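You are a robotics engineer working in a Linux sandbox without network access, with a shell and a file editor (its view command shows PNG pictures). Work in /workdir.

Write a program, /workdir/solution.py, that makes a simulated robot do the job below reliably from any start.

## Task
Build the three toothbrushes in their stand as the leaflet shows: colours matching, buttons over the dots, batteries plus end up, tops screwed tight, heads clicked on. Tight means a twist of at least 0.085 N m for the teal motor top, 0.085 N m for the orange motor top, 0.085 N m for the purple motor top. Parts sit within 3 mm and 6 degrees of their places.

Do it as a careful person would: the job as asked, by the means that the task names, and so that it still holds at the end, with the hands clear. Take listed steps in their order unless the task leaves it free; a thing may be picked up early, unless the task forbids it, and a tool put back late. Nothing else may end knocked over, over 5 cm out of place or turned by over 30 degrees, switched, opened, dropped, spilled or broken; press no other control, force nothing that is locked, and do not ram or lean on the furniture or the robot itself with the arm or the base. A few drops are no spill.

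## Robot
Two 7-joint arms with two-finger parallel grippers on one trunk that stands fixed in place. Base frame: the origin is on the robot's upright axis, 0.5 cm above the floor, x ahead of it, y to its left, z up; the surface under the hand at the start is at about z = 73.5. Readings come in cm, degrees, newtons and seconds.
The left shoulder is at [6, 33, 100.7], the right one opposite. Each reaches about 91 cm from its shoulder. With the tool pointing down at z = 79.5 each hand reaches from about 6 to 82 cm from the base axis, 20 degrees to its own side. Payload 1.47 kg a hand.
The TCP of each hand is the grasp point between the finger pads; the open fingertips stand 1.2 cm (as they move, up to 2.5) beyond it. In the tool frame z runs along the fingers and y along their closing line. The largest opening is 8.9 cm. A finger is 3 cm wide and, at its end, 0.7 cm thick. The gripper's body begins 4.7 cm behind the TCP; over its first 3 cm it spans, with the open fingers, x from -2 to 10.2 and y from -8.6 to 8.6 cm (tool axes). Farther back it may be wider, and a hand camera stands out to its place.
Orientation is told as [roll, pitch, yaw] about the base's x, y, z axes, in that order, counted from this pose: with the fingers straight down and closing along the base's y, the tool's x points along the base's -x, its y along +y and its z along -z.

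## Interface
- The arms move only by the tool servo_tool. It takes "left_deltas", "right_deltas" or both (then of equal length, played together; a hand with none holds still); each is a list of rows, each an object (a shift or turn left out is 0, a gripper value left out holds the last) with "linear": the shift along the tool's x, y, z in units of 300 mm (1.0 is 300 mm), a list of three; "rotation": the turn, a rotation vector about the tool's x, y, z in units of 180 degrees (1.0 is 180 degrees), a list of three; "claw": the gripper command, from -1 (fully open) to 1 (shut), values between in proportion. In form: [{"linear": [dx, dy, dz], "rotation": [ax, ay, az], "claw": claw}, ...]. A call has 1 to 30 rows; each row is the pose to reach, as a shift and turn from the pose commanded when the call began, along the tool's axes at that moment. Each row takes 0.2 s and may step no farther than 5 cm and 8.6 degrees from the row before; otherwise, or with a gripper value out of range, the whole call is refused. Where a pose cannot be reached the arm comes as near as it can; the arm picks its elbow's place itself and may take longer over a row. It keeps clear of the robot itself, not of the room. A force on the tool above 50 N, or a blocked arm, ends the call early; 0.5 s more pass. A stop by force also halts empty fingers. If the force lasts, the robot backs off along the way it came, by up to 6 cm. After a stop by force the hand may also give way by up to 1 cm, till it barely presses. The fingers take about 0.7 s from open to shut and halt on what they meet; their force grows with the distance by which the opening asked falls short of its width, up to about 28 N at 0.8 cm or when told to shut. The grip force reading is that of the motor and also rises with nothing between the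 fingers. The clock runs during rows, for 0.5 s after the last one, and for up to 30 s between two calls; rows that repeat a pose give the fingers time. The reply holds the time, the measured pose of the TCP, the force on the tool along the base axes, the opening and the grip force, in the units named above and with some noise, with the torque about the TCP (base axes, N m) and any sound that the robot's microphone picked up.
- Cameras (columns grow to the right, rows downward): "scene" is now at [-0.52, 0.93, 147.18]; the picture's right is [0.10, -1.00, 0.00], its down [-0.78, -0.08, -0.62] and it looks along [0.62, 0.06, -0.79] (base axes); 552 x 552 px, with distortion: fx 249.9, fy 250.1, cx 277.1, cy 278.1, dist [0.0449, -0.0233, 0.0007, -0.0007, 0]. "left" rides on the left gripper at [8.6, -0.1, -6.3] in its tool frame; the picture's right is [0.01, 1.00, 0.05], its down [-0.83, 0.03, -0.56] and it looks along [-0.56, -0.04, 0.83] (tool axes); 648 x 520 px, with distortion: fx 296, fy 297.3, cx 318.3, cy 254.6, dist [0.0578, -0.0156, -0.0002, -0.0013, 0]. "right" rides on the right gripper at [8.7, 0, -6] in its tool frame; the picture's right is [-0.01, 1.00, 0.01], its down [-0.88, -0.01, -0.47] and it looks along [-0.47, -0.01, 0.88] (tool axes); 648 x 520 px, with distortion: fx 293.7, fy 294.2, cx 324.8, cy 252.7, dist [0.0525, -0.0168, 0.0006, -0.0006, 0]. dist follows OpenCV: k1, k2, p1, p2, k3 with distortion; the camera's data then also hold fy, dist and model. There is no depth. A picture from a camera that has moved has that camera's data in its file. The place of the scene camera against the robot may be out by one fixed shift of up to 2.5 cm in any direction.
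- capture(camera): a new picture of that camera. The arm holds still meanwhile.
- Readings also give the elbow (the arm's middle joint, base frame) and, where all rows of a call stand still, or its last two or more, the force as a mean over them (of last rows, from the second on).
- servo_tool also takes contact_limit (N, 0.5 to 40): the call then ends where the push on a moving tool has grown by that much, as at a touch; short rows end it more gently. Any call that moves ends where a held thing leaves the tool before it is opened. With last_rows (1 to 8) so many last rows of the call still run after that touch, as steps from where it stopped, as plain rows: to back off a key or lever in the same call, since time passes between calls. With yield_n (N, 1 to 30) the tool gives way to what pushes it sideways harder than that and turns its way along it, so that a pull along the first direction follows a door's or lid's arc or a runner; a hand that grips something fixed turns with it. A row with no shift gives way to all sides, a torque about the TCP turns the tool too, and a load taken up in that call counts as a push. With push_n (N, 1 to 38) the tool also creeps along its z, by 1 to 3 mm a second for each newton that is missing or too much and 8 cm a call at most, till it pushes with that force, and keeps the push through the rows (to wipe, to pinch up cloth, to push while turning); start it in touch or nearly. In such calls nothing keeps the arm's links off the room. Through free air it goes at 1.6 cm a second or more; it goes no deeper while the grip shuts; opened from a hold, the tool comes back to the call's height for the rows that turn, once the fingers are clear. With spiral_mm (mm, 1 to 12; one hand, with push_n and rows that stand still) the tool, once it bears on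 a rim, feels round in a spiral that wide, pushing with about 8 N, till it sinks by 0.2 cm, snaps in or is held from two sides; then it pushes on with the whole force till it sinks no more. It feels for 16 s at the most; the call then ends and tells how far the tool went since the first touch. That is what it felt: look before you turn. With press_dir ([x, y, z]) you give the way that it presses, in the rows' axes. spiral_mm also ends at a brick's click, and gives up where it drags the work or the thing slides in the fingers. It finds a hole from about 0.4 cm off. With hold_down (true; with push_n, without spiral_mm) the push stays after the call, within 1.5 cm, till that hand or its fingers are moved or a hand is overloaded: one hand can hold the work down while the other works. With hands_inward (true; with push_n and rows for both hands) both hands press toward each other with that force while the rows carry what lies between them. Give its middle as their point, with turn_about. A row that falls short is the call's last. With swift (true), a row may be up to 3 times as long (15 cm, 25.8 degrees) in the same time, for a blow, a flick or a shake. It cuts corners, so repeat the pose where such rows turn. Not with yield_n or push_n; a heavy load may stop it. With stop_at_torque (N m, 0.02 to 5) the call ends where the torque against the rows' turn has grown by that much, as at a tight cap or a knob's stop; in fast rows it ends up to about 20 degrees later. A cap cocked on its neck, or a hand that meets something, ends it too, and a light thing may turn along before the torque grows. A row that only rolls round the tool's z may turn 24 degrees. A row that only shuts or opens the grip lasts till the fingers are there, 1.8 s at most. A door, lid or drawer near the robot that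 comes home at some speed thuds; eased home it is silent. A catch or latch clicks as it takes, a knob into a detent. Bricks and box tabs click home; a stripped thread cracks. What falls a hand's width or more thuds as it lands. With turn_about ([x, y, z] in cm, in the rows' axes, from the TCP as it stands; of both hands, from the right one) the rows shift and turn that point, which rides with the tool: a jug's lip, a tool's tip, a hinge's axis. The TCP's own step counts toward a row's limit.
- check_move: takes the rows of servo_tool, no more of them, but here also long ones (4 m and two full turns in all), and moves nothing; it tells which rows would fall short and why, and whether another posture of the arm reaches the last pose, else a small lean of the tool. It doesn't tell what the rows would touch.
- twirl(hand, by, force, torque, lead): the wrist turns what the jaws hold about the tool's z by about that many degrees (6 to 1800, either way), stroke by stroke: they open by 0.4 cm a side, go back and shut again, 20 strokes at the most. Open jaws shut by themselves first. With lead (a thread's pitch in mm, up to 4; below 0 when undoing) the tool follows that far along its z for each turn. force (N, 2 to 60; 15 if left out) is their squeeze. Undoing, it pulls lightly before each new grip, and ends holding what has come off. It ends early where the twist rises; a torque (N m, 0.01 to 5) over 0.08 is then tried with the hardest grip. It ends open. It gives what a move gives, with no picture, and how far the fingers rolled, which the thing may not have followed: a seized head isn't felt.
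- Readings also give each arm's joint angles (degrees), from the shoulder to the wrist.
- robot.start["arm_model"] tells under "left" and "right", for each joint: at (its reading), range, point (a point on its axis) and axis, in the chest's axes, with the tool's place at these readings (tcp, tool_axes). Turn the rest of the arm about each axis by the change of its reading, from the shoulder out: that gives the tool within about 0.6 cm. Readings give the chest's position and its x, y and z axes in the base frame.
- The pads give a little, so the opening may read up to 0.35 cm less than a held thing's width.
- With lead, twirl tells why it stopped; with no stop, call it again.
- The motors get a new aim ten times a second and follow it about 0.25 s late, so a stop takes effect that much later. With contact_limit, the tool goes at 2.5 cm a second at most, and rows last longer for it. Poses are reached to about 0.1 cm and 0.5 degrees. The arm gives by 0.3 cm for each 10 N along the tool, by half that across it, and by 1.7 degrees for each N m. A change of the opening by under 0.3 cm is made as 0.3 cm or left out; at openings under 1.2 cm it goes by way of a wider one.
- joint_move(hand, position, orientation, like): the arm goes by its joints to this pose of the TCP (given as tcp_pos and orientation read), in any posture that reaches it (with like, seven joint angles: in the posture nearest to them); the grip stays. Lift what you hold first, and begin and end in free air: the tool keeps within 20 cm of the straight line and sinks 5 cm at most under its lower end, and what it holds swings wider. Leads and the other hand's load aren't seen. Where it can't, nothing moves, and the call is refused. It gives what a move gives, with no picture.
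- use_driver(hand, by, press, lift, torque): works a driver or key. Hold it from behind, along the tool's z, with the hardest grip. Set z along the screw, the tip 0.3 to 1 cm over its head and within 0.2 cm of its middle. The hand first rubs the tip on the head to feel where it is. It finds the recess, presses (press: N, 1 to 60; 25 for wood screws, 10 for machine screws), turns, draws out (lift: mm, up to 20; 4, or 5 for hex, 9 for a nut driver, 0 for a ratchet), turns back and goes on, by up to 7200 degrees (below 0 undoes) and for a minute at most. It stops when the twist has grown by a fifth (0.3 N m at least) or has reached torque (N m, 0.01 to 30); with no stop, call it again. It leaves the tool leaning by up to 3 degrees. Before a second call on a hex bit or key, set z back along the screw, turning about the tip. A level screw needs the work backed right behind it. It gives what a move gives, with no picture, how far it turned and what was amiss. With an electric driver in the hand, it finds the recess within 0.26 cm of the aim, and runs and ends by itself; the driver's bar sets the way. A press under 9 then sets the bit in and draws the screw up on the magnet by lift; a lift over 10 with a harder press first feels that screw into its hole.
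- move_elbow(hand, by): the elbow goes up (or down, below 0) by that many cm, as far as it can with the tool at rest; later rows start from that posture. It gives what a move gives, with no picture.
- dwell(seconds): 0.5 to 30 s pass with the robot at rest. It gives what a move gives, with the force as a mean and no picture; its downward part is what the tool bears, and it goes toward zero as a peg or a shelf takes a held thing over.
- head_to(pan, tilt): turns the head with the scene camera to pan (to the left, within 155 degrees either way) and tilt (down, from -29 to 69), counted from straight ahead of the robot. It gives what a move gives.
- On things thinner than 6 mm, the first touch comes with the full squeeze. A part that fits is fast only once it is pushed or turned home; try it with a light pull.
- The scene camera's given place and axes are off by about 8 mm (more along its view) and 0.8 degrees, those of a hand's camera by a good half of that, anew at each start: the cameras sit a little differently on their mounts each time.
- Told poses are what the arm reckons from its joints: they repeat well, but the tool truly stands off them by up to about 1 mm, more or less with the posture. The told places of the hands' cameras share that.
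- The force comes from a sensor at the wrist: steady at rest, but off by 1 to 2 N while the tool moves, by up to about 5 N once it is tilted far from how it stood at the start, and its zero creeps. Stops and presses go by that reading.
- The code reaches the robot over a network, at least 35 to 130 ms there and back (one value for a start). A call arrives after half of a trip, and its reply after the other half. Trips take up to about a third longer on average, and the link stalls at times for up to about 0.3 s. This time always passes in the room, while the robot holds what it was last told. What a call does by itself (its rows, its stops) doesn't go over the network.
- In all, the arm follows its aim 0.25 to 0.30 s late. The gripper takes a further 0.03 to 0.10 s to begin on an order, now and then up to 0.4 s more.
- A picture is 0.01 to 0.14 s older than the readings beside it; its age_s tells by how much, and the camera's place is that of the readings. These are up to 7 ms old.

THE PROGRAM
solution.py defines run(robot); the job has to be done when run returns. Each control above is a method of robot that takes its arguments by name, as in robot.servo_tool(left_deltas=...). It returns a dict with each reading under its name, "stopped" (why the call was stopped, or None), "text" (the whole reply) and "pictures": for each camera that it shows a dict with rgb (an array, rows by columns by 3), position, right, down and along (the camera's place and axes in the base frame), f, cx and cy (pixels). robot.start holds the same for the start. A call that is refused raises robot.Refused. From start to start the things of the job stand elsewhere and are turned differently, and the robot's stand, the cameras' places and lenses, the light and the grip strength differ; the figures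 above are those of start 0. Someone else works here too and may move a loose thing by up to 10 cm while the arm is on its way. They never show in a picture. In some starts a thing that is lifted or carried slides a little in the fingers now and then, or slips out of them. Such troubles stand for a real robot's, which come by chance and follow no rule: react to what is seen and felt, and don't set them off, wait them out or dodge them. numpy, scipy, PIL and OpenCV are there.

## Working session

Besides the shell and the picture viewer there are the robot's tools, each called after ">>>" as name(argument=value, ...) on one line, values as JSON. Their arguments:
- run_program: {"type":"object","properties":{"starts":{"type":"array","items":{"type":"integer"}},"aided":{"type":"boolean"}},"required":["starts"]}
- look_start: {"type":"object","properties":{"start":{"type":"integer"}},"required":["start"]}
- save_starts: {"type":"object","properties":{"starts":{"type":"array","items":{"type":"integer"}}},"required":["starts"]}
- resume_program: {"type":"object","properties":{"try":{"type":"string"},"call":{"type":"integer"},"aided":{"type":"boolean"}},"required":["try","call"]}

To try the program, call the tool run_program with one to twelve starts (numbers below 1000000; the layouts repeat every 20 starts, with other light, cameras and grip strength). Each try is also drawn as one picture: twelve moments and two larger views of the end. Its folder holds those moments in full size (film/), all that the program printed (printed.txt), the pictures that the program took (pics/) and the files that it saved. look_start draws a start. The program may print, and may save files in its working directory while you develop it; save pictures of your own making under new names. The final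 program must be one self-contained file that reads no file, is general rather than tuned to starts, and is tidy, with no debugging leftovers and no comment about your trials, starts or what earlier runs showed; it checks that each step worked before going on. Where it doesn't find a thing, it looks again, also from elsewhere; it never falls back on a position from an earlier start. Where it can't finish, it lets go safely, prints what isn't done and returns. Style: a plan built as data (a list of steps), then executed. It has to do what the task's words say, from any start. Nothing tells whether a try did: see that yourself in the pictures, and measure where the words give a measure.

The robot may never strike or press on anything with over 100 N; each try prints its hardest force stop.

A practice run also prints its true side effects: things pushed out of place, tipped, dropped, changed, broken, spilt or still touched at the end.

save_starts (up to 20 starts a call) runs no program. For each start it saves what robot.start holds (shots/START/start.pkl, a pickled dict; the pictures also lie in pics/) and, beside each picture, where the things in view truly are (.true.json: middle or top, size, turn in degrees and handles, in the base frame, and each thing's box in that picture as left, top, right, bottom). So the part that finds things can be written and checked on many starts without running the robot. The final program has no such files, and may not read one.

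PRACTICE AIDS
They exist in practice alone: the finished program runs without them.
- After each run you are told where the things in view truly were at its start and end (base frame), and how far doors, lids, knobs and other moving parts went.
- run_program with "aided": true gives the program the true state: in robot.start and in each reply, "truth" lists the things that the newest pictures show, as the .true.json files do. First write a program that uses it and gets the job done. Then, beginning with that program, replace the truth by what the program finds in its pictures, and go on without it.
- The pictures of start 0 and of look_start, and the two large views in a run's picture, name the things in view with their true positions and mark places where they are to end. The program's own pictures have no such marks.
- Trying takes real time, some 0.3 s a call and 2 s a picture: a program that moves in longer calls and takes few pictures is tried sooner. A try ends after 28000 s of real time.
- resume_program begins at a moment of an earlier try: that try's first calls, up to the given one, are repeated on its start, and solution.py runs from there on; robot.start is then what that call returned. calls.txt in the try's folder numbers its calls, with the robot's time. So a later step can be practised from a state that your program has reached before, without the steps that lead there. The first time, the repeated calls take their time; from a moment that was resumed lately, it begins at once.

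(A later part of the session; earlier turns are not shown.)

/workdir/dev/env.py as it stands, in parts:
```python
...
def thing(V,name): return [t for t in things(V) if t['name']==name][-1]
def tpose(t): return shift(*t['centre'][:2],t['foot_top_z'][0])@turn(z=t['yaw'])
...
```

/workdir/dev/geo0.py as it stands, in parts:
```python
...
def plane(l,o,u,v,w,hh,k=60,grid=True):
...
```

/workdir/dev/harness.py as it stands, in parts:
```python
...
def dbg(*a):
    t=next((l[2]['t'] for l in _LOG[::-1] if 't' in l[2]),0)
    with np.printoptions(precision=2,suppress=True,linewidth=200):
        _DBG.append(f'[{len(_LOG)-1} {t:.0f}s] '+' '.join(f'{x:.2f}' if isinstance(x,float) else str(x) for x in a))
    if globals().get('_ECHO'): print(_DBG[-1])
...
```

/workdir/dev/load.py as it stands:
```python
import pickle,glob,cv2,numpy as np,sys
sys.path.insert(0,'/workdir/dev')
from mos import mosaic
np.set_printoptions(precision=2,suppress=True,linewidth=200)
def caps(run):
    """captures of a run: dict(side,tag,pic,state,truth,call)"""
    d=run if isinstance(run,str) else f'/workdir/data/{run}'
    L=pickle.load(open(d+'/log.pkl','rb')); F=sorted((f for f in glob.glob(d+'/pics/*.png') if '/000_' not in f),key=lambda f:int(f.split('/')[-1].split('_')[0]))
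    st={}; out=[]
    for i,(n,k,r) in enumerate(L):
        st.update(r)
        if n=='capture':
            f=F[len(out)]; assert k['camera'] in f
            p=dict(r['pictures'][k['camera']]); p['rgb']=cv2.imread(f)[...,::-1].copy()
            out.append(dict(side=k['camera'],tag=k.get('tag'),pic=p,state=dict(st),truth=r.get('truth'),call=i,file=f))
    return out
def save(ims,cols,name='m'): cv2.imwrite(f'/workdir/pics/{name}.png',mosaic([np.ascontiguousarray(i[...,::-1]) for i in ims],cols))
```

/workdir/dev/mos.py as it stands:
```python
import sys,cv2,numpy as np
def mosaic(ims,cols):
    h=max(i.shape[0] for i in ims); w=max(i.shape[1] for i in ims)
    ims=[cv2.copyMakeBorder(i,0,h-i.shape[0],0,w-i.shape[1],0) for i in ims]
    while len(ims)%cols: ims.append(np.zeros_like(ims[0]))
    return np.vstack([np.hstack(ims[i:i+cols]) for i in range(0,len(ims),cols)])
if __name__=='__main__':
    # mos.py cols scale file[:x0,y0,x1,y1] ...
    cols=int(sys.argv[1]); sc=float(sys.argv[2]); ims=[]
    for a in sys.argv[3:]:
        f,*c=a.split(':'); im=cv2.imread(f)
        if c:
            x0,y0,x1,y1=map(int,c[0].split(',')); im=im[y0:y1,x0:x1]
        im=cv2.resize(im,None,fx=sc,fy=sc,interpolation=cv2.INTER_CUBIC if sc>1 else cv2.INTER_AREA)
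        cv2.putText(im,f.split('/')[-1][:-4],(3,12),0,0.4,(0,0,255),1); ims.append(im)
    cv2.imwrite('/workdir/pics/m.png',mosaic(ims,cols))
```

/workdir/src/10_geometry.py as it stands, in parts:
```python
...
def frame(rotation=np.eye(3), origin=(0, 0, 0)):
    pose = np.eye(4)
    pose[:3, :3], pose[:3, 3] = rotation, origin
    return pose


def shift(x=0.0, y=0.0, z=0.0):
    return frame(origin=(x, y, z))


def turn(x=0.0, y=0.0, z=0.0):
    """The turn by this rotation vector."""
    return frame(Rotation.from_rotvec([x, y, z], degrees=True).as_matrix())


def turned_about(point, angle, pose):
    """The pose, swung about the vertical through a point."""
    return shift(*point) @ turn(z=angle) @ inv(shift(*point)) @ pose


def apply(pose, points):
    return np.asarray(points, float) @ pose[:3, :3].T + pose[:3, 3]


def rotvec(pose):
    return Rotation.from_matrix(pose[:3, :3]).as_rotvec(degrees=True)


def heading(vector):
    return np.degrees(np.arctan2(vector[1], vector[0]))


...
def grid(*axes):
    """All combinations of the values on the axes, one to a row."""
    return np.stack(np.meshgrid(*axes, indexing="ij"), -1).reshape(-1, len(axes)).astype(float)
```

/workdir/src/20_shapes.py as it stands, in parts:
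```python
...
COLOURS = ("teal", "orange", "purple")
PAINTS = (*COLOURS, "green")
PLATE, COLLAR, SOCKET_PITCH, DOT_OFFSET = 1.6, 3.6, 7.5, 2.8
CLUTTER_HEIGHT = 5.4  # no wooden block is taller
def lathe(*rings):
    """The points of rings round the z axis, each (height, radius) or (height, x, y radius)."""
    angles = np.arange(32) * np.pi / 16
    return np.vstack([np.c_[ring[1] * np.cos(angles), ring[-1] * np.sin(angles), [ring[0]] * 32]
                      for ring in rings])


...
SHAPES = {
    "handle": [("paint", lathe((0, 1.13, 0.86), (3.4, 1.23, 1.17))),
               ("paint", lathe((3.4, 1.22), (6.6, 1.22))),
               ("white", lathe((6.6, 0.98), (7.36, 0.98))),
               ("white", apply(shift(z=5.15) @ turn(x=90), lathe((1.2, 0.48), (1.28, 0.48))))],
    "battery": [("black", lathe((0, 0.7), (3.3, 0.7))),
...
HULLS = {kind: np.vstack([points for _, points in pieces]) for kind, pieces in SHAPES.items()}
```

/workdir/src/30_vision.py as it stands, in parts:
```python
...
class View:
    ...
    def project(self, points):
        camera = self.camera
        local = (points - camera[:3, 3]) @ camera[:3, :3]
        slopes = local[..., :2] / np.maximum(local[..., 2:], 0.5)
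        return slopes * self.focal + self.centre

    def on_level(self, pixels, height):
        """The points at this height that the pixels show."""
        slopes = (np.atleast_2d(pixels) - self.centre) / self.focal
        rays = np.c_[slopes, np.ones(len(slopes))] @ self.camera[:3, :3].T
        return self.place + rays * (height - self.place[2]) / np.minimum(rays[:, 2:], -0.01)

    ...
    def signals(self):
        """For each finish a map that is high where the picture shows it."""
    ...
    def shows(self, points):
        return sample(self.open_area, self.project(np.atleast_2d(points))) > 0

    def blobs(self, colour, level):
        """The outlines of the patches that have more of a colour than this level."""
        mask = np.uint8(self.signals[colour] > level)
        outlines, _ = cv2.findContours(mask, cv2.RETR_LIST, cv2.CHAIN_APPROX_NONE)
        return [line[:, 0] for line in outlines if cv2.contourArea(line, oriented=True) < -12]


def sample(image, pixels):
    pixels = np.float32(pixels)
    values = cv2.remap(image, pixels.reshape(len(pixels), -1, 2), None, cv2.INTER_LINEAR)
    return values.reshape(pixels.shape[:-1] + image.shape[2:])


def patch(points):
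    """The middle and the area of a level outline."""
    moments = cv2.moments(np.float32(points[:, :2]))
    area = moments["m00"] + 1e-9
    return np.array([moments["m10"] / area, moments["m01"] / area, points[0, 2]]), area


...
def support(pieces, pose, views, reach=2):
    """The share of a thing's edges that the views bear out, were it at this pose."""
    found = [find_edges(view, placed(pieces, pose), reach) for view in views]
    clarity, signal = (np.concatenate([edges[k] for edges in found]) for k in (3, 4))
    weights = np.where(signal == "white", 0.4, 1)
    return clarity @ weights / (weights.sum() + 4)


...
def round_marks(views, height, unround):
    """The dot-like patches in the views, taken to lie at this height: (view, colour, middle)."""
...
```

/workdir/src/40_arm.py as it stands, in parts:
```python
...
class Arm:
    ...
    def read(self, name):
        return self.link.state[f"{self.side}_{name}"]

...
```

View /workdir/pics/m.png

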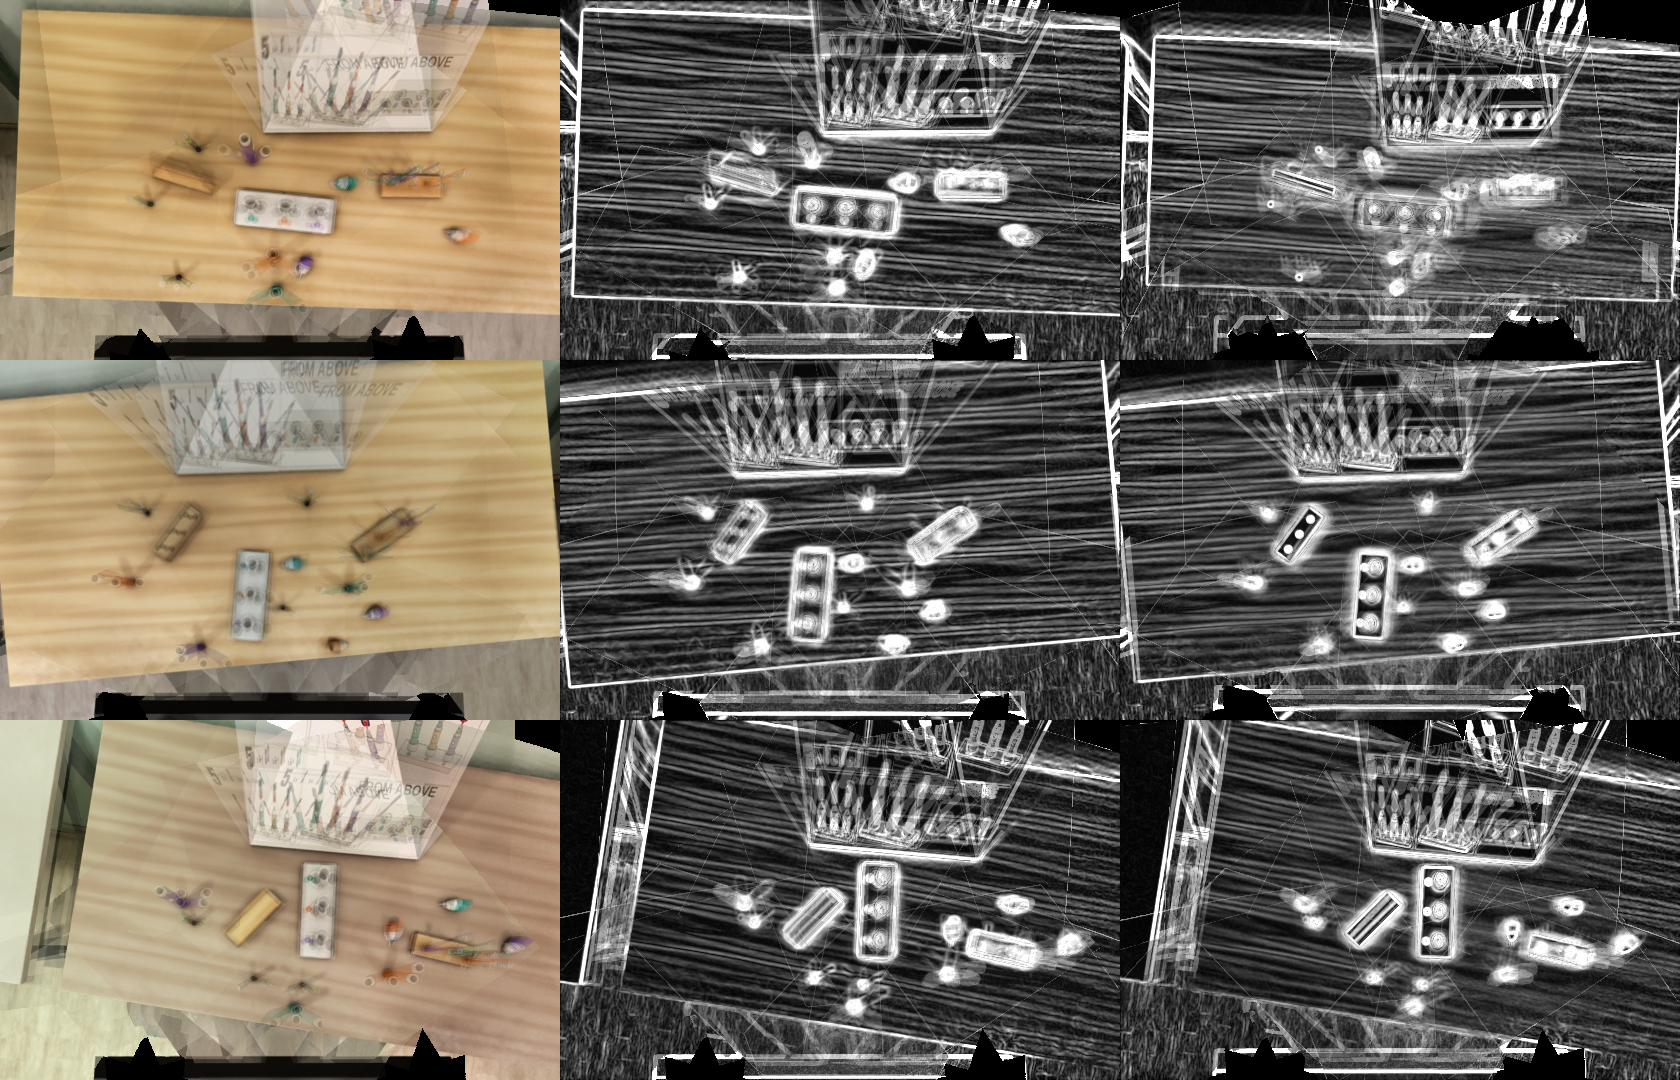

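```bash
cd /workdir; cat > /tmp/a.py <<'E'
import sys; sys.path.insert(0,'/workdir/dev')
from env import *
for s in range(20):
    L=pickle.load(open(f'data/{s}/log.pkl','rb')); T={t['name']:t for n,k,r in L for t in r.get('truth') or []}
    sc=T['toothbrush stand']['size'][0]/23
    print(s,round(sc,3),*[(np.array(T[n]['size'])/sc,T[n]['tilt']) for n in('battery block','peg block')],T['leaflet']['size'],T['leaflet']['yaw'],T['leaflet']['centre'])
print(T.keys())
E
python3 /tmp/a.py; python3 dev/mos.py 3 1 shots/5/pics/000_scene.png data/7/pics/009_left.png data/19/pics/015_left.png
```

```text
0 0.974 (array([14.99,  5.03,  1.85]), 0) (array([15.2 ,  5.03,  2.46]), 0) [42.0, 19.3, 26.5] -80.0 [89.5, 16.5, 86.8]
1 0.996 (array([14.97,  5.02,  1.81]), 0) (array([15.67,  5.22,  2.41]), 0) [42.0, 19.3, 26.5] -92.0 [87.3, 15.7, 87.8]
2 0.991 (array([14.93,  4.94,  1.82]), 180) (array([15.33,  5.14,  2.62]), 0) [42.0, 19.3, 26.5] -95.0 [81.2, -14.6, 86.4]
3 0.943 (array([14.94,  4.98,  1.8 ]), 0) (array([16.  ,  5.3 ,  2.54]), 0) [42.0, 19.3, 26.5] -92.0 [92.9, 5.2, 86.6]
4 1.065 (array([15.02,  4.98,  1.78]), 0) (array([14.55,  4.88,  2.35]), 0) [42.0, 19.3, 26.5] -78.0 [88.0, 6.2, 88.0]
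5 1.035 (array([14.98,  5.03,  1.84]), 0) (array([14.21,  4.74,  2.32]), 0) [42.0, 19.3, 26.5] -90.0 [72.5, 1.5, 86.3]
6 0.991 (array([14.93,  4.94,  1.82]), 0) (array([15.54,  5.14,  2.62]), 0) [42.0, 19.3, 26.5] -77.0 [80.8, -11.5, 87.3]
7 0.978 (array([15.03,  5.01,  1.84]), 0) (array([14.21,  4.7 ,  2.45]), 0) [42.0, 19.3, 26.5] -72.0 [89.2, 14.6, 87.6]
8 0.965 (array([14.92,  4.97,  1.76]), 90) (array([16.78,  5.59,  2.69]), 0) [42.0, 19.3, 26.5] -73.0 [86.8, -5.1, 86.4]
9 1.004 (array([15.03,  4.98,  1.79]), 0) (array([14.44,  4.78,  2.29]), 0) [42.0, 19.3, 26.5] -75.0 [96.1, 5.4, 86.9]
10 0.97 (array([14.96,  4.95,  1.75]), 0) (array([15.99,  5.36,  2.58]), 0) [42.0, 19.3, 26.5] -86.0 [88.1, 5.1, 87.4]
11 0.991 (array([15.03,  5.04,  1.82]), 0) (array([14.63,  4.84,  2.52]), 0) [42.0, 19.3, 26.5] -106.0 [100.8, -11.3, 87.6]
12 1.057 (array([14.95,  5.02,  1.8 ]), 90) (array([14.58,  4.83,  2.37]), 0) [42.0, 19.3, 26.5] -90.0 [81.2, -17.0, 86.6]
13 1.065 (array([15.02,  4.98,  1.78]), 0) (array([14.74,  4.88,  2.35]), 0) [42.0, 19.3, 26.5] -86.0 [86.1, -9.1, 87.6]
14 0.97 (array([15.06,  5.05,  1.75]), 0) (array([16.4 ,  5.47,  2.37]), 0) [42.0, 19.3, 26.5] -95.0 [95.9, -12.0, 87.6]
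15 0.961 (array([14.99,  5.  ,  1.77]), 0) (array([15.4,  5.1,  2.5]), 0) [42.0, 19.3, 26.5] -73.0 [77.6, 14.6, 86.8]
16 0.926 (array([15.01,  4.97,  1.84]), 90) (array([17.28,  5.72,  2.59]), 0) [42.0, 19.3, 26.5] -78.0 [84.9, -8.1, 86.8]
17 0.93 (array([15.05,  5.05,  1.83]), 0) (array([17.09,  5.7 ,  2.58]), 0) [42.0, 19.3, 26.5] -88.0 [86.2, 5.0, 87.6]
18 1.039 (array([15.01,  5.  ,  1.83]), 0) (array([13.57,  4.52,  2.5 ]), 0) [42.0, 19.3, 26.5] -94.0 [77.3, -24.3, 87.6]
19 1.004 (array([15.03,  4.98,  1.79]), 0) (array([14.44,  4.78,  2.59]), 0) [42.0, 19.3, 26.5] -88.0 [97.6, -16.1, 86.6]
dict_keys(['toothbrush stand', 'teal toothbrush handle', 'toothbrush battery', 'orange toothbrush handle', 'purple toothbrush handle', 'teal motor top', 'teal brush head', 'orange motor top', 'orange brush head', 'purple motor top', 'purple brush head', 'peg block', 'battery block', 'leaflet'])
```

View /workdir/pics/m.png

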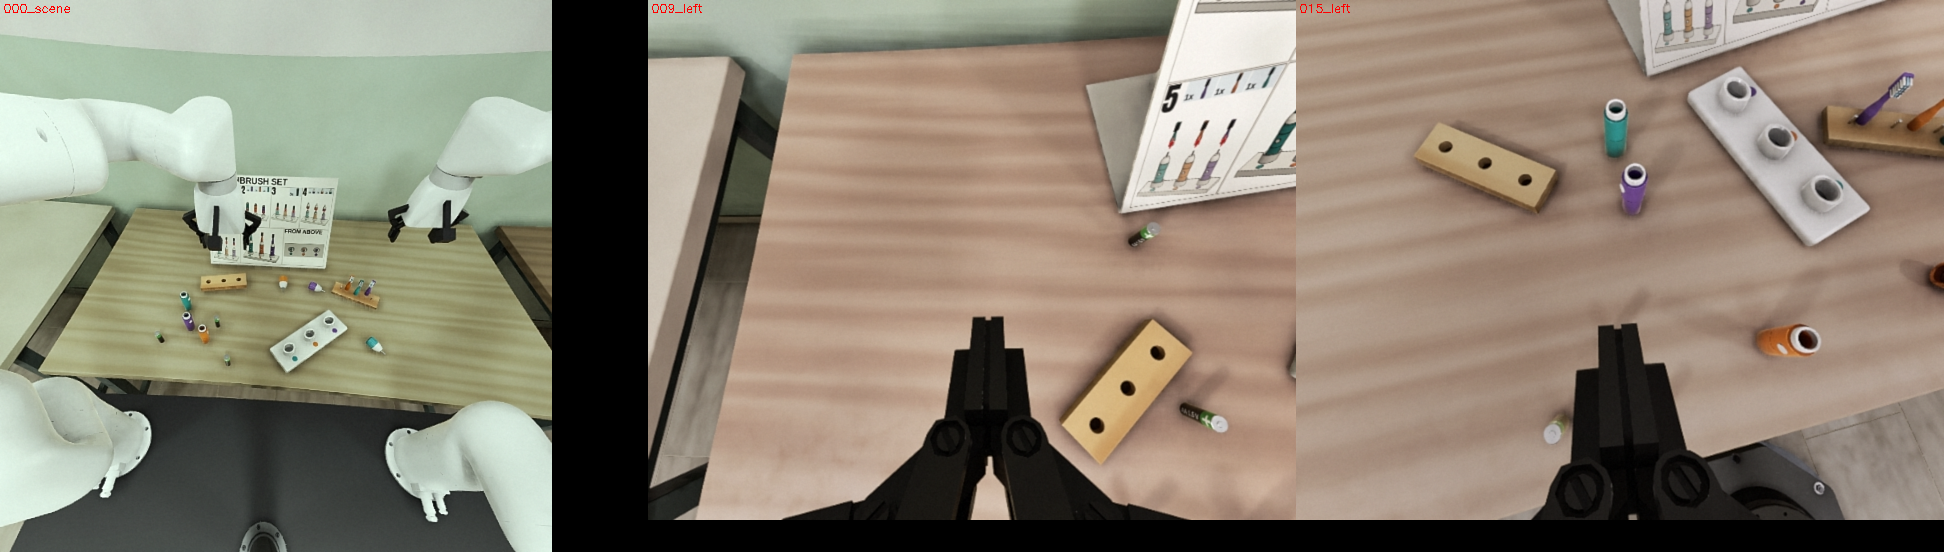

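```bash
cd /workdir; cat > src/35_world.py <<'E'


# --------------------------------------------------------------------- world

CELL = 0.3  # of the maps of the table
MAP_X, MAP_Y = np.arange(12, 110, CELL), np.arange(-72, 72, CELL)

# The ways in which a part can rest on a level surface.
UPRIGHT = np.eye(4)
RESTS = {
    "handle": [UPRIGHT, shift(z=1.22) @ turn(y=90)],
    "battery": [UPRIGHT, shift(z=0.7) @ turn(y=90), shift(z=5) @ turn(y=180)],
    "top": [UPRIGHT, shift(z=1.58) @ turn(y=98.3)],
    "head": [UPRIGHT, shift(z=1.2)],
}


@dataclass(eq=False)
class Part:
    kind: str
    colour: str  # of the toothbrush that it belongs to
    pose: np.ndarray = None
    mounted: bool = False

    def __str__(self):
        return f"{self.colour} brush's {self.kind}"

    @property
    def paint(self):
        return "green" if self.kind == "battery" else self.colour


def table_map(views, height, measure):
    """The mean over the views of what they show on a level plane."""
    points = grid(MAP_X, MAP_Y, [height]).reshape(len(MAP_X), len(MAP_Y), 3)
    total, count = 0, 0.3
    for view in views:
        pixels = view.project(points)
        shown = sample(view.open_area, pixels)
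        total, count = total + shown * measure(view, pixels), count + shown
    return np.float32(total / count)


def edginess(view, pixels):
    shade = np.log(cv2.GaussianBlur(np.float32(sample(view.rgb, pixels)), (0, 0), 0.6) + 20)
    return np.minimum(np.hypot(*np.gradient(shade, axis=(0, 1))).max(2) / 0.2, 1)


def best_match(image, template, yaws):
    """Where and how turned a template, a function of x and y, fits a map best: (score, pose)."""
    reach = np.arange(-100, 101) * CELL
    best = (-np.inf, None)
    for yaw in yaws:
        x, y, _ = apply(turn(z=-yaw), grid(reach, reach, [0])).T.reshape(3, len(reach), -1)
        kernel = sum(weight * area / area.sum() for weight, area in template(x, y))
        scores = cv2.filter2D(image, -1, np.float32(kernel), borderType=cv2.BORDER_REPLICATE)
        row, column = np.unravel_index(scores.argmax(), scores.shape)
        if scores[row, column] > best[0]:
            best = (scores[row, column], shift(MAP_X[row], MAP_Y[column]) @ turn(z=yaw))
    return best


def block_template(width):
    def template(x, y):
        ends, sides = abs(x) - 7.5, abs(y) - width / 2
        outside = np.maximum(ends, sides)
        return [(0.7, (abs(sides) < 0.25) & (ends < 0)), (0.3, (abs(ends) < 0.5) & (sides < 0)),
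                (-0.4, outside < -0.6), (-0.6, abs(outside - 2) < 0.5)]
    return template


def leaflet_template(x, y):
    behind, across = abs(x - 3) < 3, abs(y) < 21
    return [(1, behind & across), (-0.5, (abs(x + 2) < 2) & across),
            (-0.5, behind & ~across & (abs(y) < 28))]


def filled(*spans):
    """Points that fill a box."""
    return grid(*[np.linspace(low, high, 2 + int((high - low) / 1.2)) for low, high in spans])


class World:
    """What is known of the things on the table."""

    def __init__(self):
        self.table = 73.5  # roughly, until it is measured
        self.scale = 1.0  # the set's size varies by some percent
        self.stand = None
        self.order = COLOURS  # of the dots along the stand's x
        self.leaflet = None  # the middle of its lower edge, with x away from its face
        self.blocks = []
        self.parts = {(kind, colour): Part(kind, colour) for kind in SHAPES for colour in COLOURS}

    def socket(self, colour):
        along = SOCKET_PITCH * (self.order.index(colour) - 1)
        return self.stand @ shift(*self.scale * np.array([along, 0, PLATE]))

    def dot(self, colour):
        return apply(self.socket(colour), [0, -DOT_OFFSET * self.scale, 0])

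    def pieces(self, part):
        return [(part.paint if finish == "paint" else finish, self.scale * points)
                for finish, points in SHAPES[part.kind]]

    def middle(self, part):
        return apply(part.pose, [0, 0, self.scale * HULLS[part.kind][:, 2].max() / 2])

    def stand_pieces(self):
        """The dots and the mouths of the sockets."""
        pieces = []
        for index, colour in enumerate(self.order):
            along = SOCKET_PITCH * (index - 1)
            pieces += [(colour, lathe((PLATE, 0.75)) + [along, -DOT_OFFSET, 0]),
                       ("black", lathe((COLLAR - 0.1, 1.3, 1.03)) + [along, 0, 0])]
        return [(finish, self.scale * points) for finish, points in pieces]

    def find_stand(self, views):
        """Look for three dots in a row, with the sockets to one side of them."""
        marks = round_marks(views, self.table + PLATE, 0.25)
        spots = {colour: np.reshape([spot for _, name, spot in marks if name == colour], (-1, 3))
                 for colour in COLOURS}
        rows = []
        for order in permutations(COLOURS):
            for first, last in product(spots[order[0]], spots[order[2]]):
                if abs(norm(last - first) / (2 * SOCKET_PITCH) - 1) < 0.13:
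                    votes = [(norm(spots[colour] - spot, axis=1) < 0.8).sum()
                             for colour, spot in zip(order, (first, (first + last) / 2, last))]
                    rows.append((np.prod(votes), order, first, last))
        votes, order, first, last = max(rows, key=lambda row: row[0], default=[0] * 4)
        if not votes:
            return False
        pose = shift(*(first + last) / 2) @ turn(z=heading(last - first))
        plate, ahead, behind = (self.tint(apply(pose, grid((-4, 4), [y], [0])), views) for y in (0, -4, 4))
        if norm(ahead - plate) < norm(behind - plate):
            pose, order = pose @ turn(z=180), order[::-1]
        self.stand, self.order = pose @ shift(0, DOT_OFFSET * self.scale, -PLATE), order
        return True

    @staticmethod
    def tint(points, views):
        return np.median([sample(view.signals["white"], view.project(point[None]))
                          for view in views for point in points if view.shows(point)] or [0])

    def calibrate(self, views):
        """Fit the cameras' mounts and the stand's place and size to the dots in the views.

        Gives the typical miss in pixels.
        """
        arms, stand = list(dict.fromkeys(view.arm for view in views)), self.stand
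        marks = [(view, colour, view.project(spot))
                 for view, colour, spot in round_marks(views, self.table + PLATE, 0.05)
                 if norm(spot - self.dot(colour)) < 3]

        def misses(values):
            self.stand, self.scale = stand @ shift(*values[:3]) @ turn(z=values[3]), 1 + values[4] / 20
            for arm, mount in zip(arms, values[5:].reshape(-1, 6)):
                arm.mount = shift(*mount[:3] * [0.5, 0.5, 1.4]) @ turn(*mount[3:] / 2)
            return np.hstack([view.project(self.dot(colour)) - pixel
                              for view, colour, pixel in marks] + [values[5:]])

        values = np.zeros(5 + 6 * len(arms))
        for loss in ("soft_l1", "cauchy"):
            values = least_squares(misses, values, loss=loss).x
        miss = np.percentile(abs(misses(values)), 85)
        self.table = self.stand[2, 3]
        return miss

    def find_fixtures(self, views):
        """Find the leaflet and the two wooden blocks."""
        def paper(view, pixels):
            white = view.signals["white"]
            return sample(white, pixels) - levels[view.arm] + 0.2 * edginess(view, pixels)

        levels = {view.arm: np.median([other.signals["white"] for other in views if other.arm is view.arm])
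                  for view in views}
        image = table_map(views, self.table, paper)
        _, pose = best_match(image, leaflet_template, range(-40, 41, 2))
        self.leaflet = shift(z=self.table) @ pose
        cells = grid(MAP_X, MAP_Y, [self.table])
        taken = self.on_leaflet(cells) | (abs(apply(inv(self.stand), cells)) < [13, 5.5, 1]).all(1)
        lies = [(width, top, table_map(views, self.table + face, edginess))
                for width, face, top in [(5, 1.5, 2.5), (1.8, 5 * self.scale, CLUTTER_HEIGHT)]]
        self.blocks = []
        self.dbg = []
        for _ in range(2):
            matches = [(*best_match(np.where(taken.reshape(image.shape), np.float32(0.2), image), block_template(width), range(0, 180, 3)), width, top)
                       for width, top, image in lies]
            score, pose, width, top = max(matches, key=lambda match: match[0])
            self.dbg.append([m[0] for m in matches])
            box = filled((-7.8, 7.8), (-width / 2 - 0.1, width / 2 + 0.1), (0, top))
            self.blocks.append(apply(shift(z=self.table) @ pose, box))
            taken |= (abs(apply(inv(pose), cells)[:, :2]) < [9, 4]).all(1)

    def on_leaflet(self, points):
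        """Which points lie in the leaflet or behind it."""
        x, y, z = apply(inv(self.leaflet), points).T
        return (x > 0.45 * z - 0.5) & (abs(y) < 22 + 0.6 * x)

    def guesses(self, part, views):
        """Poses at which the part would account for a patch of its colour in some view."""
        paint = np.vstack([points for finish, points in self.pieces(part) if finish in PAINTS])
        others = [self.middle(other) for other in self.parts.values()
                  if other is not part and other.pose is not None and other.paint == part.paint]
        levels = {"orange": (0.2, 0.26, 0.32, 0.38), "green": (0.1, 0.17)}.get(part.paint, [0.16])
        outlines = [(view, outline) for view in views for level in levels
                    for outline in view.blobs(part.paint, level)]
        for rest in RESTS[part.kind]:
            rest = frame(rest[:3, :3], rest[:3, 3] * self.scale + [0, 0, self.table])
            centre = apply(rest, [0, 0, paint[:, 2].min() + np.ptp(paint[:, 2]) / 2])
            tried = []
            for view, outline in outlines:
                spot, area = patch(view.on_level(outline, centre[2]))
                if (not 0.2 < area < 30 or self.on_leaflet(spot) or norm(spot - view.place) > 60
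                        or any(norm(spot - known) < 0.7 for known in tried)
                        or any(norm((spot - known)[:2]) < 1.2 for known in others)):
                    continue
                tried.append(spot)
                is_round = abs(rest[2, 2]) > 0.9 and part.kind != "head"
                for yaw in [0] if is_round else range(0, 360, 30):
                    yield spot, turned_about(spot, yaw, shift(*spot - centre) @ rest)

    def search(self, part, views):
        """The pose at which the part fits the views best, and how well."""
        def nearest(spot, count):
            showing = [view for view in views if view.shows(spot)]
            return sorted(showing, key=lambda view: norm(view.place - spot))[:count]

        pieces = self.pieces(part)
        guesses = [(support(pieces, pose, nearest(spot, 3), 4), spot, pose)
                   for spot, pose in self.guesses(part, views) if nearest(spot, 1)]
        self.dbg = len(guesses)
        results = [(0, None)]
        for _, spot, pose in sorted(guesses, key=lambda guess: -guess[0])[:6]:
            near = nearest(spot, 4)
            pose = fit(pieces, pose, near, np.array([1, 1, 0.05, 0, 0, 20]), (6, 4, 3, 2))
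            results.append((support(pieces, pose, near), pose))
        self.dbg2 = results
        return max(results, key=lambda result: result[0])
E
cat > /tmp/a.py <<'E'
import sys,time; sys.path.insert(0,'/workdir/dev')
from env import *
for s in map(int,sys.argv[1:]):
    arms,V=views(s); S=[v for v in V if v.tag=='survey']; w=World(); t0=time.time()
    ok=w.find_stand(S); t=thing(S,'toothbrush stand'); sc=t['size'][0]/23
    E=inv(tpose(t)@shift(y=.4*sc))@w.stand; o=[s,'stand',E[:3,3],rotvec(E)[2].round(1),w.order==COLOURS]
    if s==7: w.find_stand([v for v in V if v.tag=='cal'])
    miss=w.calibrate([v for v in V if v.tag in('survey','cal')] if s!=7 else [v for v in V if v.tag!='survey'])
    if s==7: w.find_stand(S)
    E=inv(tpose(t)@shift(y=.4*sc))@w.stand; o+=[E[:3,3],rotvec(E)[2].round(1),round(miss,2),round(w.scale/sc,3),round(time.time()-t0)]
    w.find_fixtures(S); t=thing(V,'leaflet'); E=inv(tpose(t)@turn(z=90)@shift(-9.65))@w.leaflet; o+=['leaf',E[:2,3],rotvec(E)[2].round(1)]
    for n in('battery block','peg block'):
        t=thing(V,n); b=min(w.blocks,key=lambda b:norm(b.mean(0)-t['centre'])); o+=[(b.mean(0)-t['centre'])[:2],(np.ptp(b[:,2])>4)==(t['tilt']==90)]
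    print(*o,np.ravel(w.dbg),round(time.time()-t0),flush=True)
    pickle.dump((w.__dict__|{'parts':None},{h:a.mount for h,a in arms.items()}),open(f'/tmp/w{s}.pkl','wb'))
E
(python3 /tmp/a.py 0 1 2 3 4 5 6 7 8 9 > /tmp/o1 2>&1 & python3 /tmp/a.py 10 11 12 13 14 15 16 17 18 19 > /tmp/o2 2>&1; wait; cat /tmp/o1 /tmp/o2)
```

```text
0 stand [ 0.34 -0.28  0.  ] -1.1 True [-0.04 -0.05  0.04] -0.4 0.52 0.997 1 leaf [-0.16  0.21] 0.0 [0.  0.1] True [ -2.7 -51.2] False [0.52 0.51 0.5  0.51] 4
1 stand [ 0.47 -0.62 -1.  ] 0.4 True [-0.05 -0.08 -0.04] -0.1 0.65 1.002 1 leaf [ 0.05 -0.14] 0.0 [ -14.7 -101.4] False [ -5.8 -46.1] False [0.46 0.51 0.46 0.48] 4
2 stand [-0.11 -0.18  0.3 ] 2.4 True [-0.02 -0.03  0.06] -0.5 0.64 0.998 1 leaf [0.04 0.87] -1.0 [0.1 0.1] True [ 7.8 47. ] True [0.53 0.33 0.48 0.33] 4
3 stand [-0.31  0.15  0.1 ] 3.6 True [0.01 0.01 0.02] 0.0 0.62 0.999 1 leaf [0.14 0.17] 0.0 [0.  0.1] True [-39.  30.] True [0.45 0.35 0.45 0.35] 4
4 stand [-0.24 -0.73 -1.2 ] 0.6 True [ 0.05 -0.08 -0.01] 0.2 0.8 1.0 1 leaf [ 0.04 -0.  ] 0.0 [ 0.1 45.2] False [ 7.9 97.8] False [0.42 0.48 0.42 0.44] 4
5 stand [ 0.32 -0.06  0.5 ] -0.6 True [-0.03  0.09 -0.01] 0.1 0.47 0.995 1 leaf [-0.15 -0.  ] 0.0 [-34.9  -0.5] True [-32.2  44.1] True [0.46 0.46 0.46 0.4 ] 4
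6 stand [-0.46  0.13 -0.5 ] 0.2 True [ 0.02 -0.02  0.08] -0.2 0.6 0.995 1 leaf [-0.18  0.53] -1.0 [0.  0.1] True [-10.4  41.8] True [0.47 0.34 0.47 0.34] 4
7 stand [-0.32  0.2  -0.8 ] -0.4 True [-0.05 -0.03  0.08] -0.0 0.41 0.998 1 leaf [ 0.01 -1.18] 0.0 [-0.1 -0.1] True [-20.7  45.9] True [0.45 0.36 0.38 0.36] 4
8 stand [ 0.14 -0.56  0.4 ] 1.0 True [0.09 0.01 0.09] -0.3 0.52 0.999 1 leaf [-0.13  0.17] 1.0 [-45.4 -26.9] False [-38.   25.8] True [0.48 0.45 0.39 0.45] 4
9 stand [ 0.45  0.25 -0.1 ] 0.4 True [0.06 0.06 0.04] 0.1 0.51 1.0 1 leaf [ 0.16 -0.25] 1.0 [-21.5  42. ] False [-52.8  17.6] True [0.48 0.43 0.42 0.43] 4
10 stand [-0.07 -0.04 -0.7 ] -0.3 True [ 0.04  0.04 -0.02] -0.4 0.36 0.998 1 leaf [ 0.11 -0.24] 0.0 [0.1 0.1] True [-36.5  30.5] True [0.49 0.41 0.44 0.41] 4
11 stand [ 0.06  0.11 -0.9 ] -0.8 True [-0.01 -0.02 -0.01] -0.4 0.73 0.999 1 leaf [-0.09  0.22] 0.0 [ 2.1 47.2] False [-42.3  22.3] True [0.42 0.48 0.42 0.39] 4
12 stand [-0.19 -0.15  0.1 ] -0.1 True [ 0.01 -0.01 -0.05] 0.5 0.35 0.999 1 leaf [0.15 0.2 ] 0.0 [-39.9 -20.9] False [-38.6  35.7] True [0.49 0.49 0.49 0.46] 4
13 stand [-0.08 -0.35 -0.8 ] 2.7 True [-0.04 -0.01  0.12] 0.0 0.53 1.0 1 leaf [0.06 0.47] 0.0 [-35.1 -21.7] True [-51.8  25.8] True [0.44 0.45 0.44 0.36] 4
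14 stand [-0.66 -0.39 -0.9 ] -0.3 True [-0.04  0.01  0.01] 0.0 1.11 1.012 1 leaf [0.11 0.07] -1.0 [ 3.2 48.3] False [  4.7 105.6] False [0.42 0.46 0.42 0.44] 4
15 stand [-0.28 -0.1   0.  ] 0.9 True [0.02 0.02 0.05] -0.1 0.33 0.999 1 leaf [-0.08 -0.37] 1.0 [0.  0.1] True [-22.8  24.4] True [0.43 0.39 0.43 0.39] 4
16 stand [-0.37  0.24  0.  ] 2.8 True [-0.06  0.09  0.06] 0.7 1.07 1.0 1 leaf [0.18 0.17] 0.0 [-37.7 -22.2] False [-28.6  22.9] True [0.48 0.36 0.35 0.36] 4
17 stand [ 0.16  0.19 -0.9 ] 1.2 True [ 0.01 -0.05  0.07] 0.4 0.86 1.005 1 leaf [-0.05  0.14] 0.0 [ 0.2 -0. ] True [-40.4  24.4] True [0.43 0.33 0.33 0.33] 4
18 stand [ 0.29  0.04 -0.9 ] -1.1 True [ 0.06 -0.02  0.01] -0.4 0.39 0.999 1 leaf [-0.17 -0.09] 0.0 [-0.1 -0.1] True [-0.6 50.1] True [0.46 0.35 0.42 0.35] 4
19 stand [ 0.46 -0.37  0.2 ] -0.1 True [ 0.04 -0.08  0.07] -0.2 0.49 1.001 1 leaf [-0.06 -0.06] 0.0 [ 0.2 -0. ] True [10.7 45.9] True [0.48 0.36 0.39 0.36] 4
```

```bash
cd /workdir; python3 - <<'E'
import re
p='src/35_world.py'; s=open(p).read()
a=s.index('def best_match'); b=s.index('def filled')
s=s[:a]+'''def best_match(image, template, yaws):
    """Where and how turned a template fits a map best: (score, pose).

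    A template lists pairs of areas; the map should be higher in the first of each pair.
    """
    reach = np.arange(-100, 101) * CELL
    best = (-np.inf, None)
    for yaw in yaws:
        x, y, _ = apply(turn(z=-yaw), grid(reach, reach, [0])).T.reshape(3, len(reach), -1)
        contrasts = [cv2.filter2D(image, -1, high / high.sum() - low / low.sum())
                     for high, low in template(x, y)]
        scores = np.min(contrasts, axis=0) + np.mean(contrasts, axis=0)
        row, column = np.unravel_index(scores.argmax(), scores.shape)
        if scores[row, column] > best[0]:
            best = (scores[row, column], shift(MAP_X[row], MAP_Y[column]) @ turn(z=yaw))
    return best


def block_template(width):
    def template(x, y):
        pairs = []
        for side, (across, along) in product((-1, 1), permutations([(x, 7.5), (y, width / 2)])):
            beyond, within = side * across[0] - across[1], abs(along[0]) < along[1]
            pairs.append((within & (abs(beyond) < 0.15 + across[1] / 25),
                          within & (abs(beyond - 2.5) < 1) | (abs(x) < 7) & (abs(y) < width / 2 - 0.6)))
        return pairs
    return template


def leaflet_template(x, y):
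    behind, across = abs(x - 3) < 3, abs(y) < 21
    return [(behind & across, table) for table in
            ((abs(x + 2) < 2) & across, behind & (abs(y - 24) < 3), behind & (abs(y + 24) < 3))]


'''+s[b:]
open(p,'w').write(s)
E
cat > /tmp/par.sh <<'E'
(python3 $1 0 1 2 3 4 5 6 7 8 9 > /tmp/o1 2>&1 & python3 $1 10 11 12 13 14 15 16 17 18 19 > /tmp/o2 2>&1; wait; cat /tmp/o1 /tmp/o2)
E
export OMP_NUM_THREADS=1; bash /tmp/par.sh /tmp/a.py | sed 's/stand.*leaf//'
```

```text
0  [-0.22 -0.09] 0.0 [0.  0.1] True [ -2.7 -51.2] False [0.69 0.71 0.69 0.57] 10
1  [ 0.35 -0.12] 2.0 [ -14.7 -101.4] False [ -5.8 -46.1] False [0.62 0.74 0.62 0.65] 10
2  [ 0.14 -0.33] -1.0 [0.1 0.1] True [-27.9  37.4] True [0.83 0.5  0.5  0.5 ] 10
3  [ 0.15 -0.13] 0.0 [0.  0.1] True [ 6.9 48.9] True [0.61 0.5  0.48 0.5 ] 10
4  [ 0.04 -0.  ] 0.0 [-5.  44.9] False [ 2.8 97.5] False [0.5  0.58 0.5  0.55] 9
5  [-0.15 -0.  ] 0.0 [-0.1  0.1] True [ 2.6 44.7] True [0.7  0.6  0.45 0.6 ] 9
6  [-0.03 -0.13] -1.0 [0.  0.1] True [-10.4  41.8] True [0.69 0.48 0.58 0.48] 9
7  [ 0.01 -1.18] 0.0 [-0.1 -0.1] True [-30.3  27.3] False [0.62 0.55 0.4  0.55] 9
8  [ 0.09 -1.16] -1.0 [-8.5 47.2] True [-23.9  96.6] False [0.51 0.58 0.51 0.51] 9
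9  [ 0.16 -0.25] 1.0 [-21.8  42. ] False [-52.8  17. ] True [0.52 0.57 0.52 0.47] 9
10  [0.13 0.06] 0.0 [0.1 0.1] True [ 8.2 51.5] True [0.68 0.62 0.45 0.62] 9
11  [ 0.16 -0.64] 2.0 [ 3.  46.9] False [22.5 91.3] False [0.47 0.59 0.47 0.52] 9
12  [-0.15 -0.4 ] 0.0 [12.6 45.7] True [ 13.9 102.3] False [0.51 0.61 0.51 0.53] 9
13  [-0.05 -1.03] -2.0 [ 6.3 49.1] False [-10.4  96.6] False [0.46 0.53 0.46 0.52] 10
14  [ 0.16 -0.53] -1.0 [ 4.4 48.3] False [  5.9 105.6] False [0.53 0.57 0.53 0.57] 10
15  [-0.08 -0.37] 1.0 [0.  0.1] True [ 9. 52.] True [0.53 0.68 0.53 0.45] 9
16  [ 0.12 -0.12] -2.0 [-37.7 -21.9] False [-28.6  23.2] True [0.49 0.53 0.49 0.47] 10
17  [-0.34  0.45] -2.0 [-10.9 -35.1] False [-10.4  15.4] False [0.46 0.51 0.46 0.48] 9
18  [-0.13 -0.68] -2.0 [-0.1 -0.1] True [-0.6 50.1] True [0.59 0.61 0.59 0.58] 9
19  [-0.06 -0.06] 0.0 [-1.3 -1.8] True [ 9.2 44.1] True [0.52 0.42 0.5  0.41] 9
```

```bash
cd /workdir; cat >> dev/env.py <<'E'
def world(s):
    arms,V=views(s); d,m=pickle.load(open(f'/tmp/w{s}.pkl','rb')); w=World(); d.pop('parts'); w.__dict__.update(d)
    for h in arms: arms[h].mount=m[h]
    return w,arms,V
E
cat > /tmp/b.py <<'E'
import sys; sys.path.insert(0,'/workdir/dev')
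from env import *
ims=[]
for s in (1,8,13,16):
    w,arms,V=world(s); S=[v for v in V if v.tag=='survey']
    for h in(0,1.5,5*w.scale): ims.append(np.repeat(np.uint8(255*table_map(S,w.table+h,edginess))[::-1,::-1,None],3,2))
save(ims,3)
E
python3 /tmp/b.py
```

```text
(no output)
```

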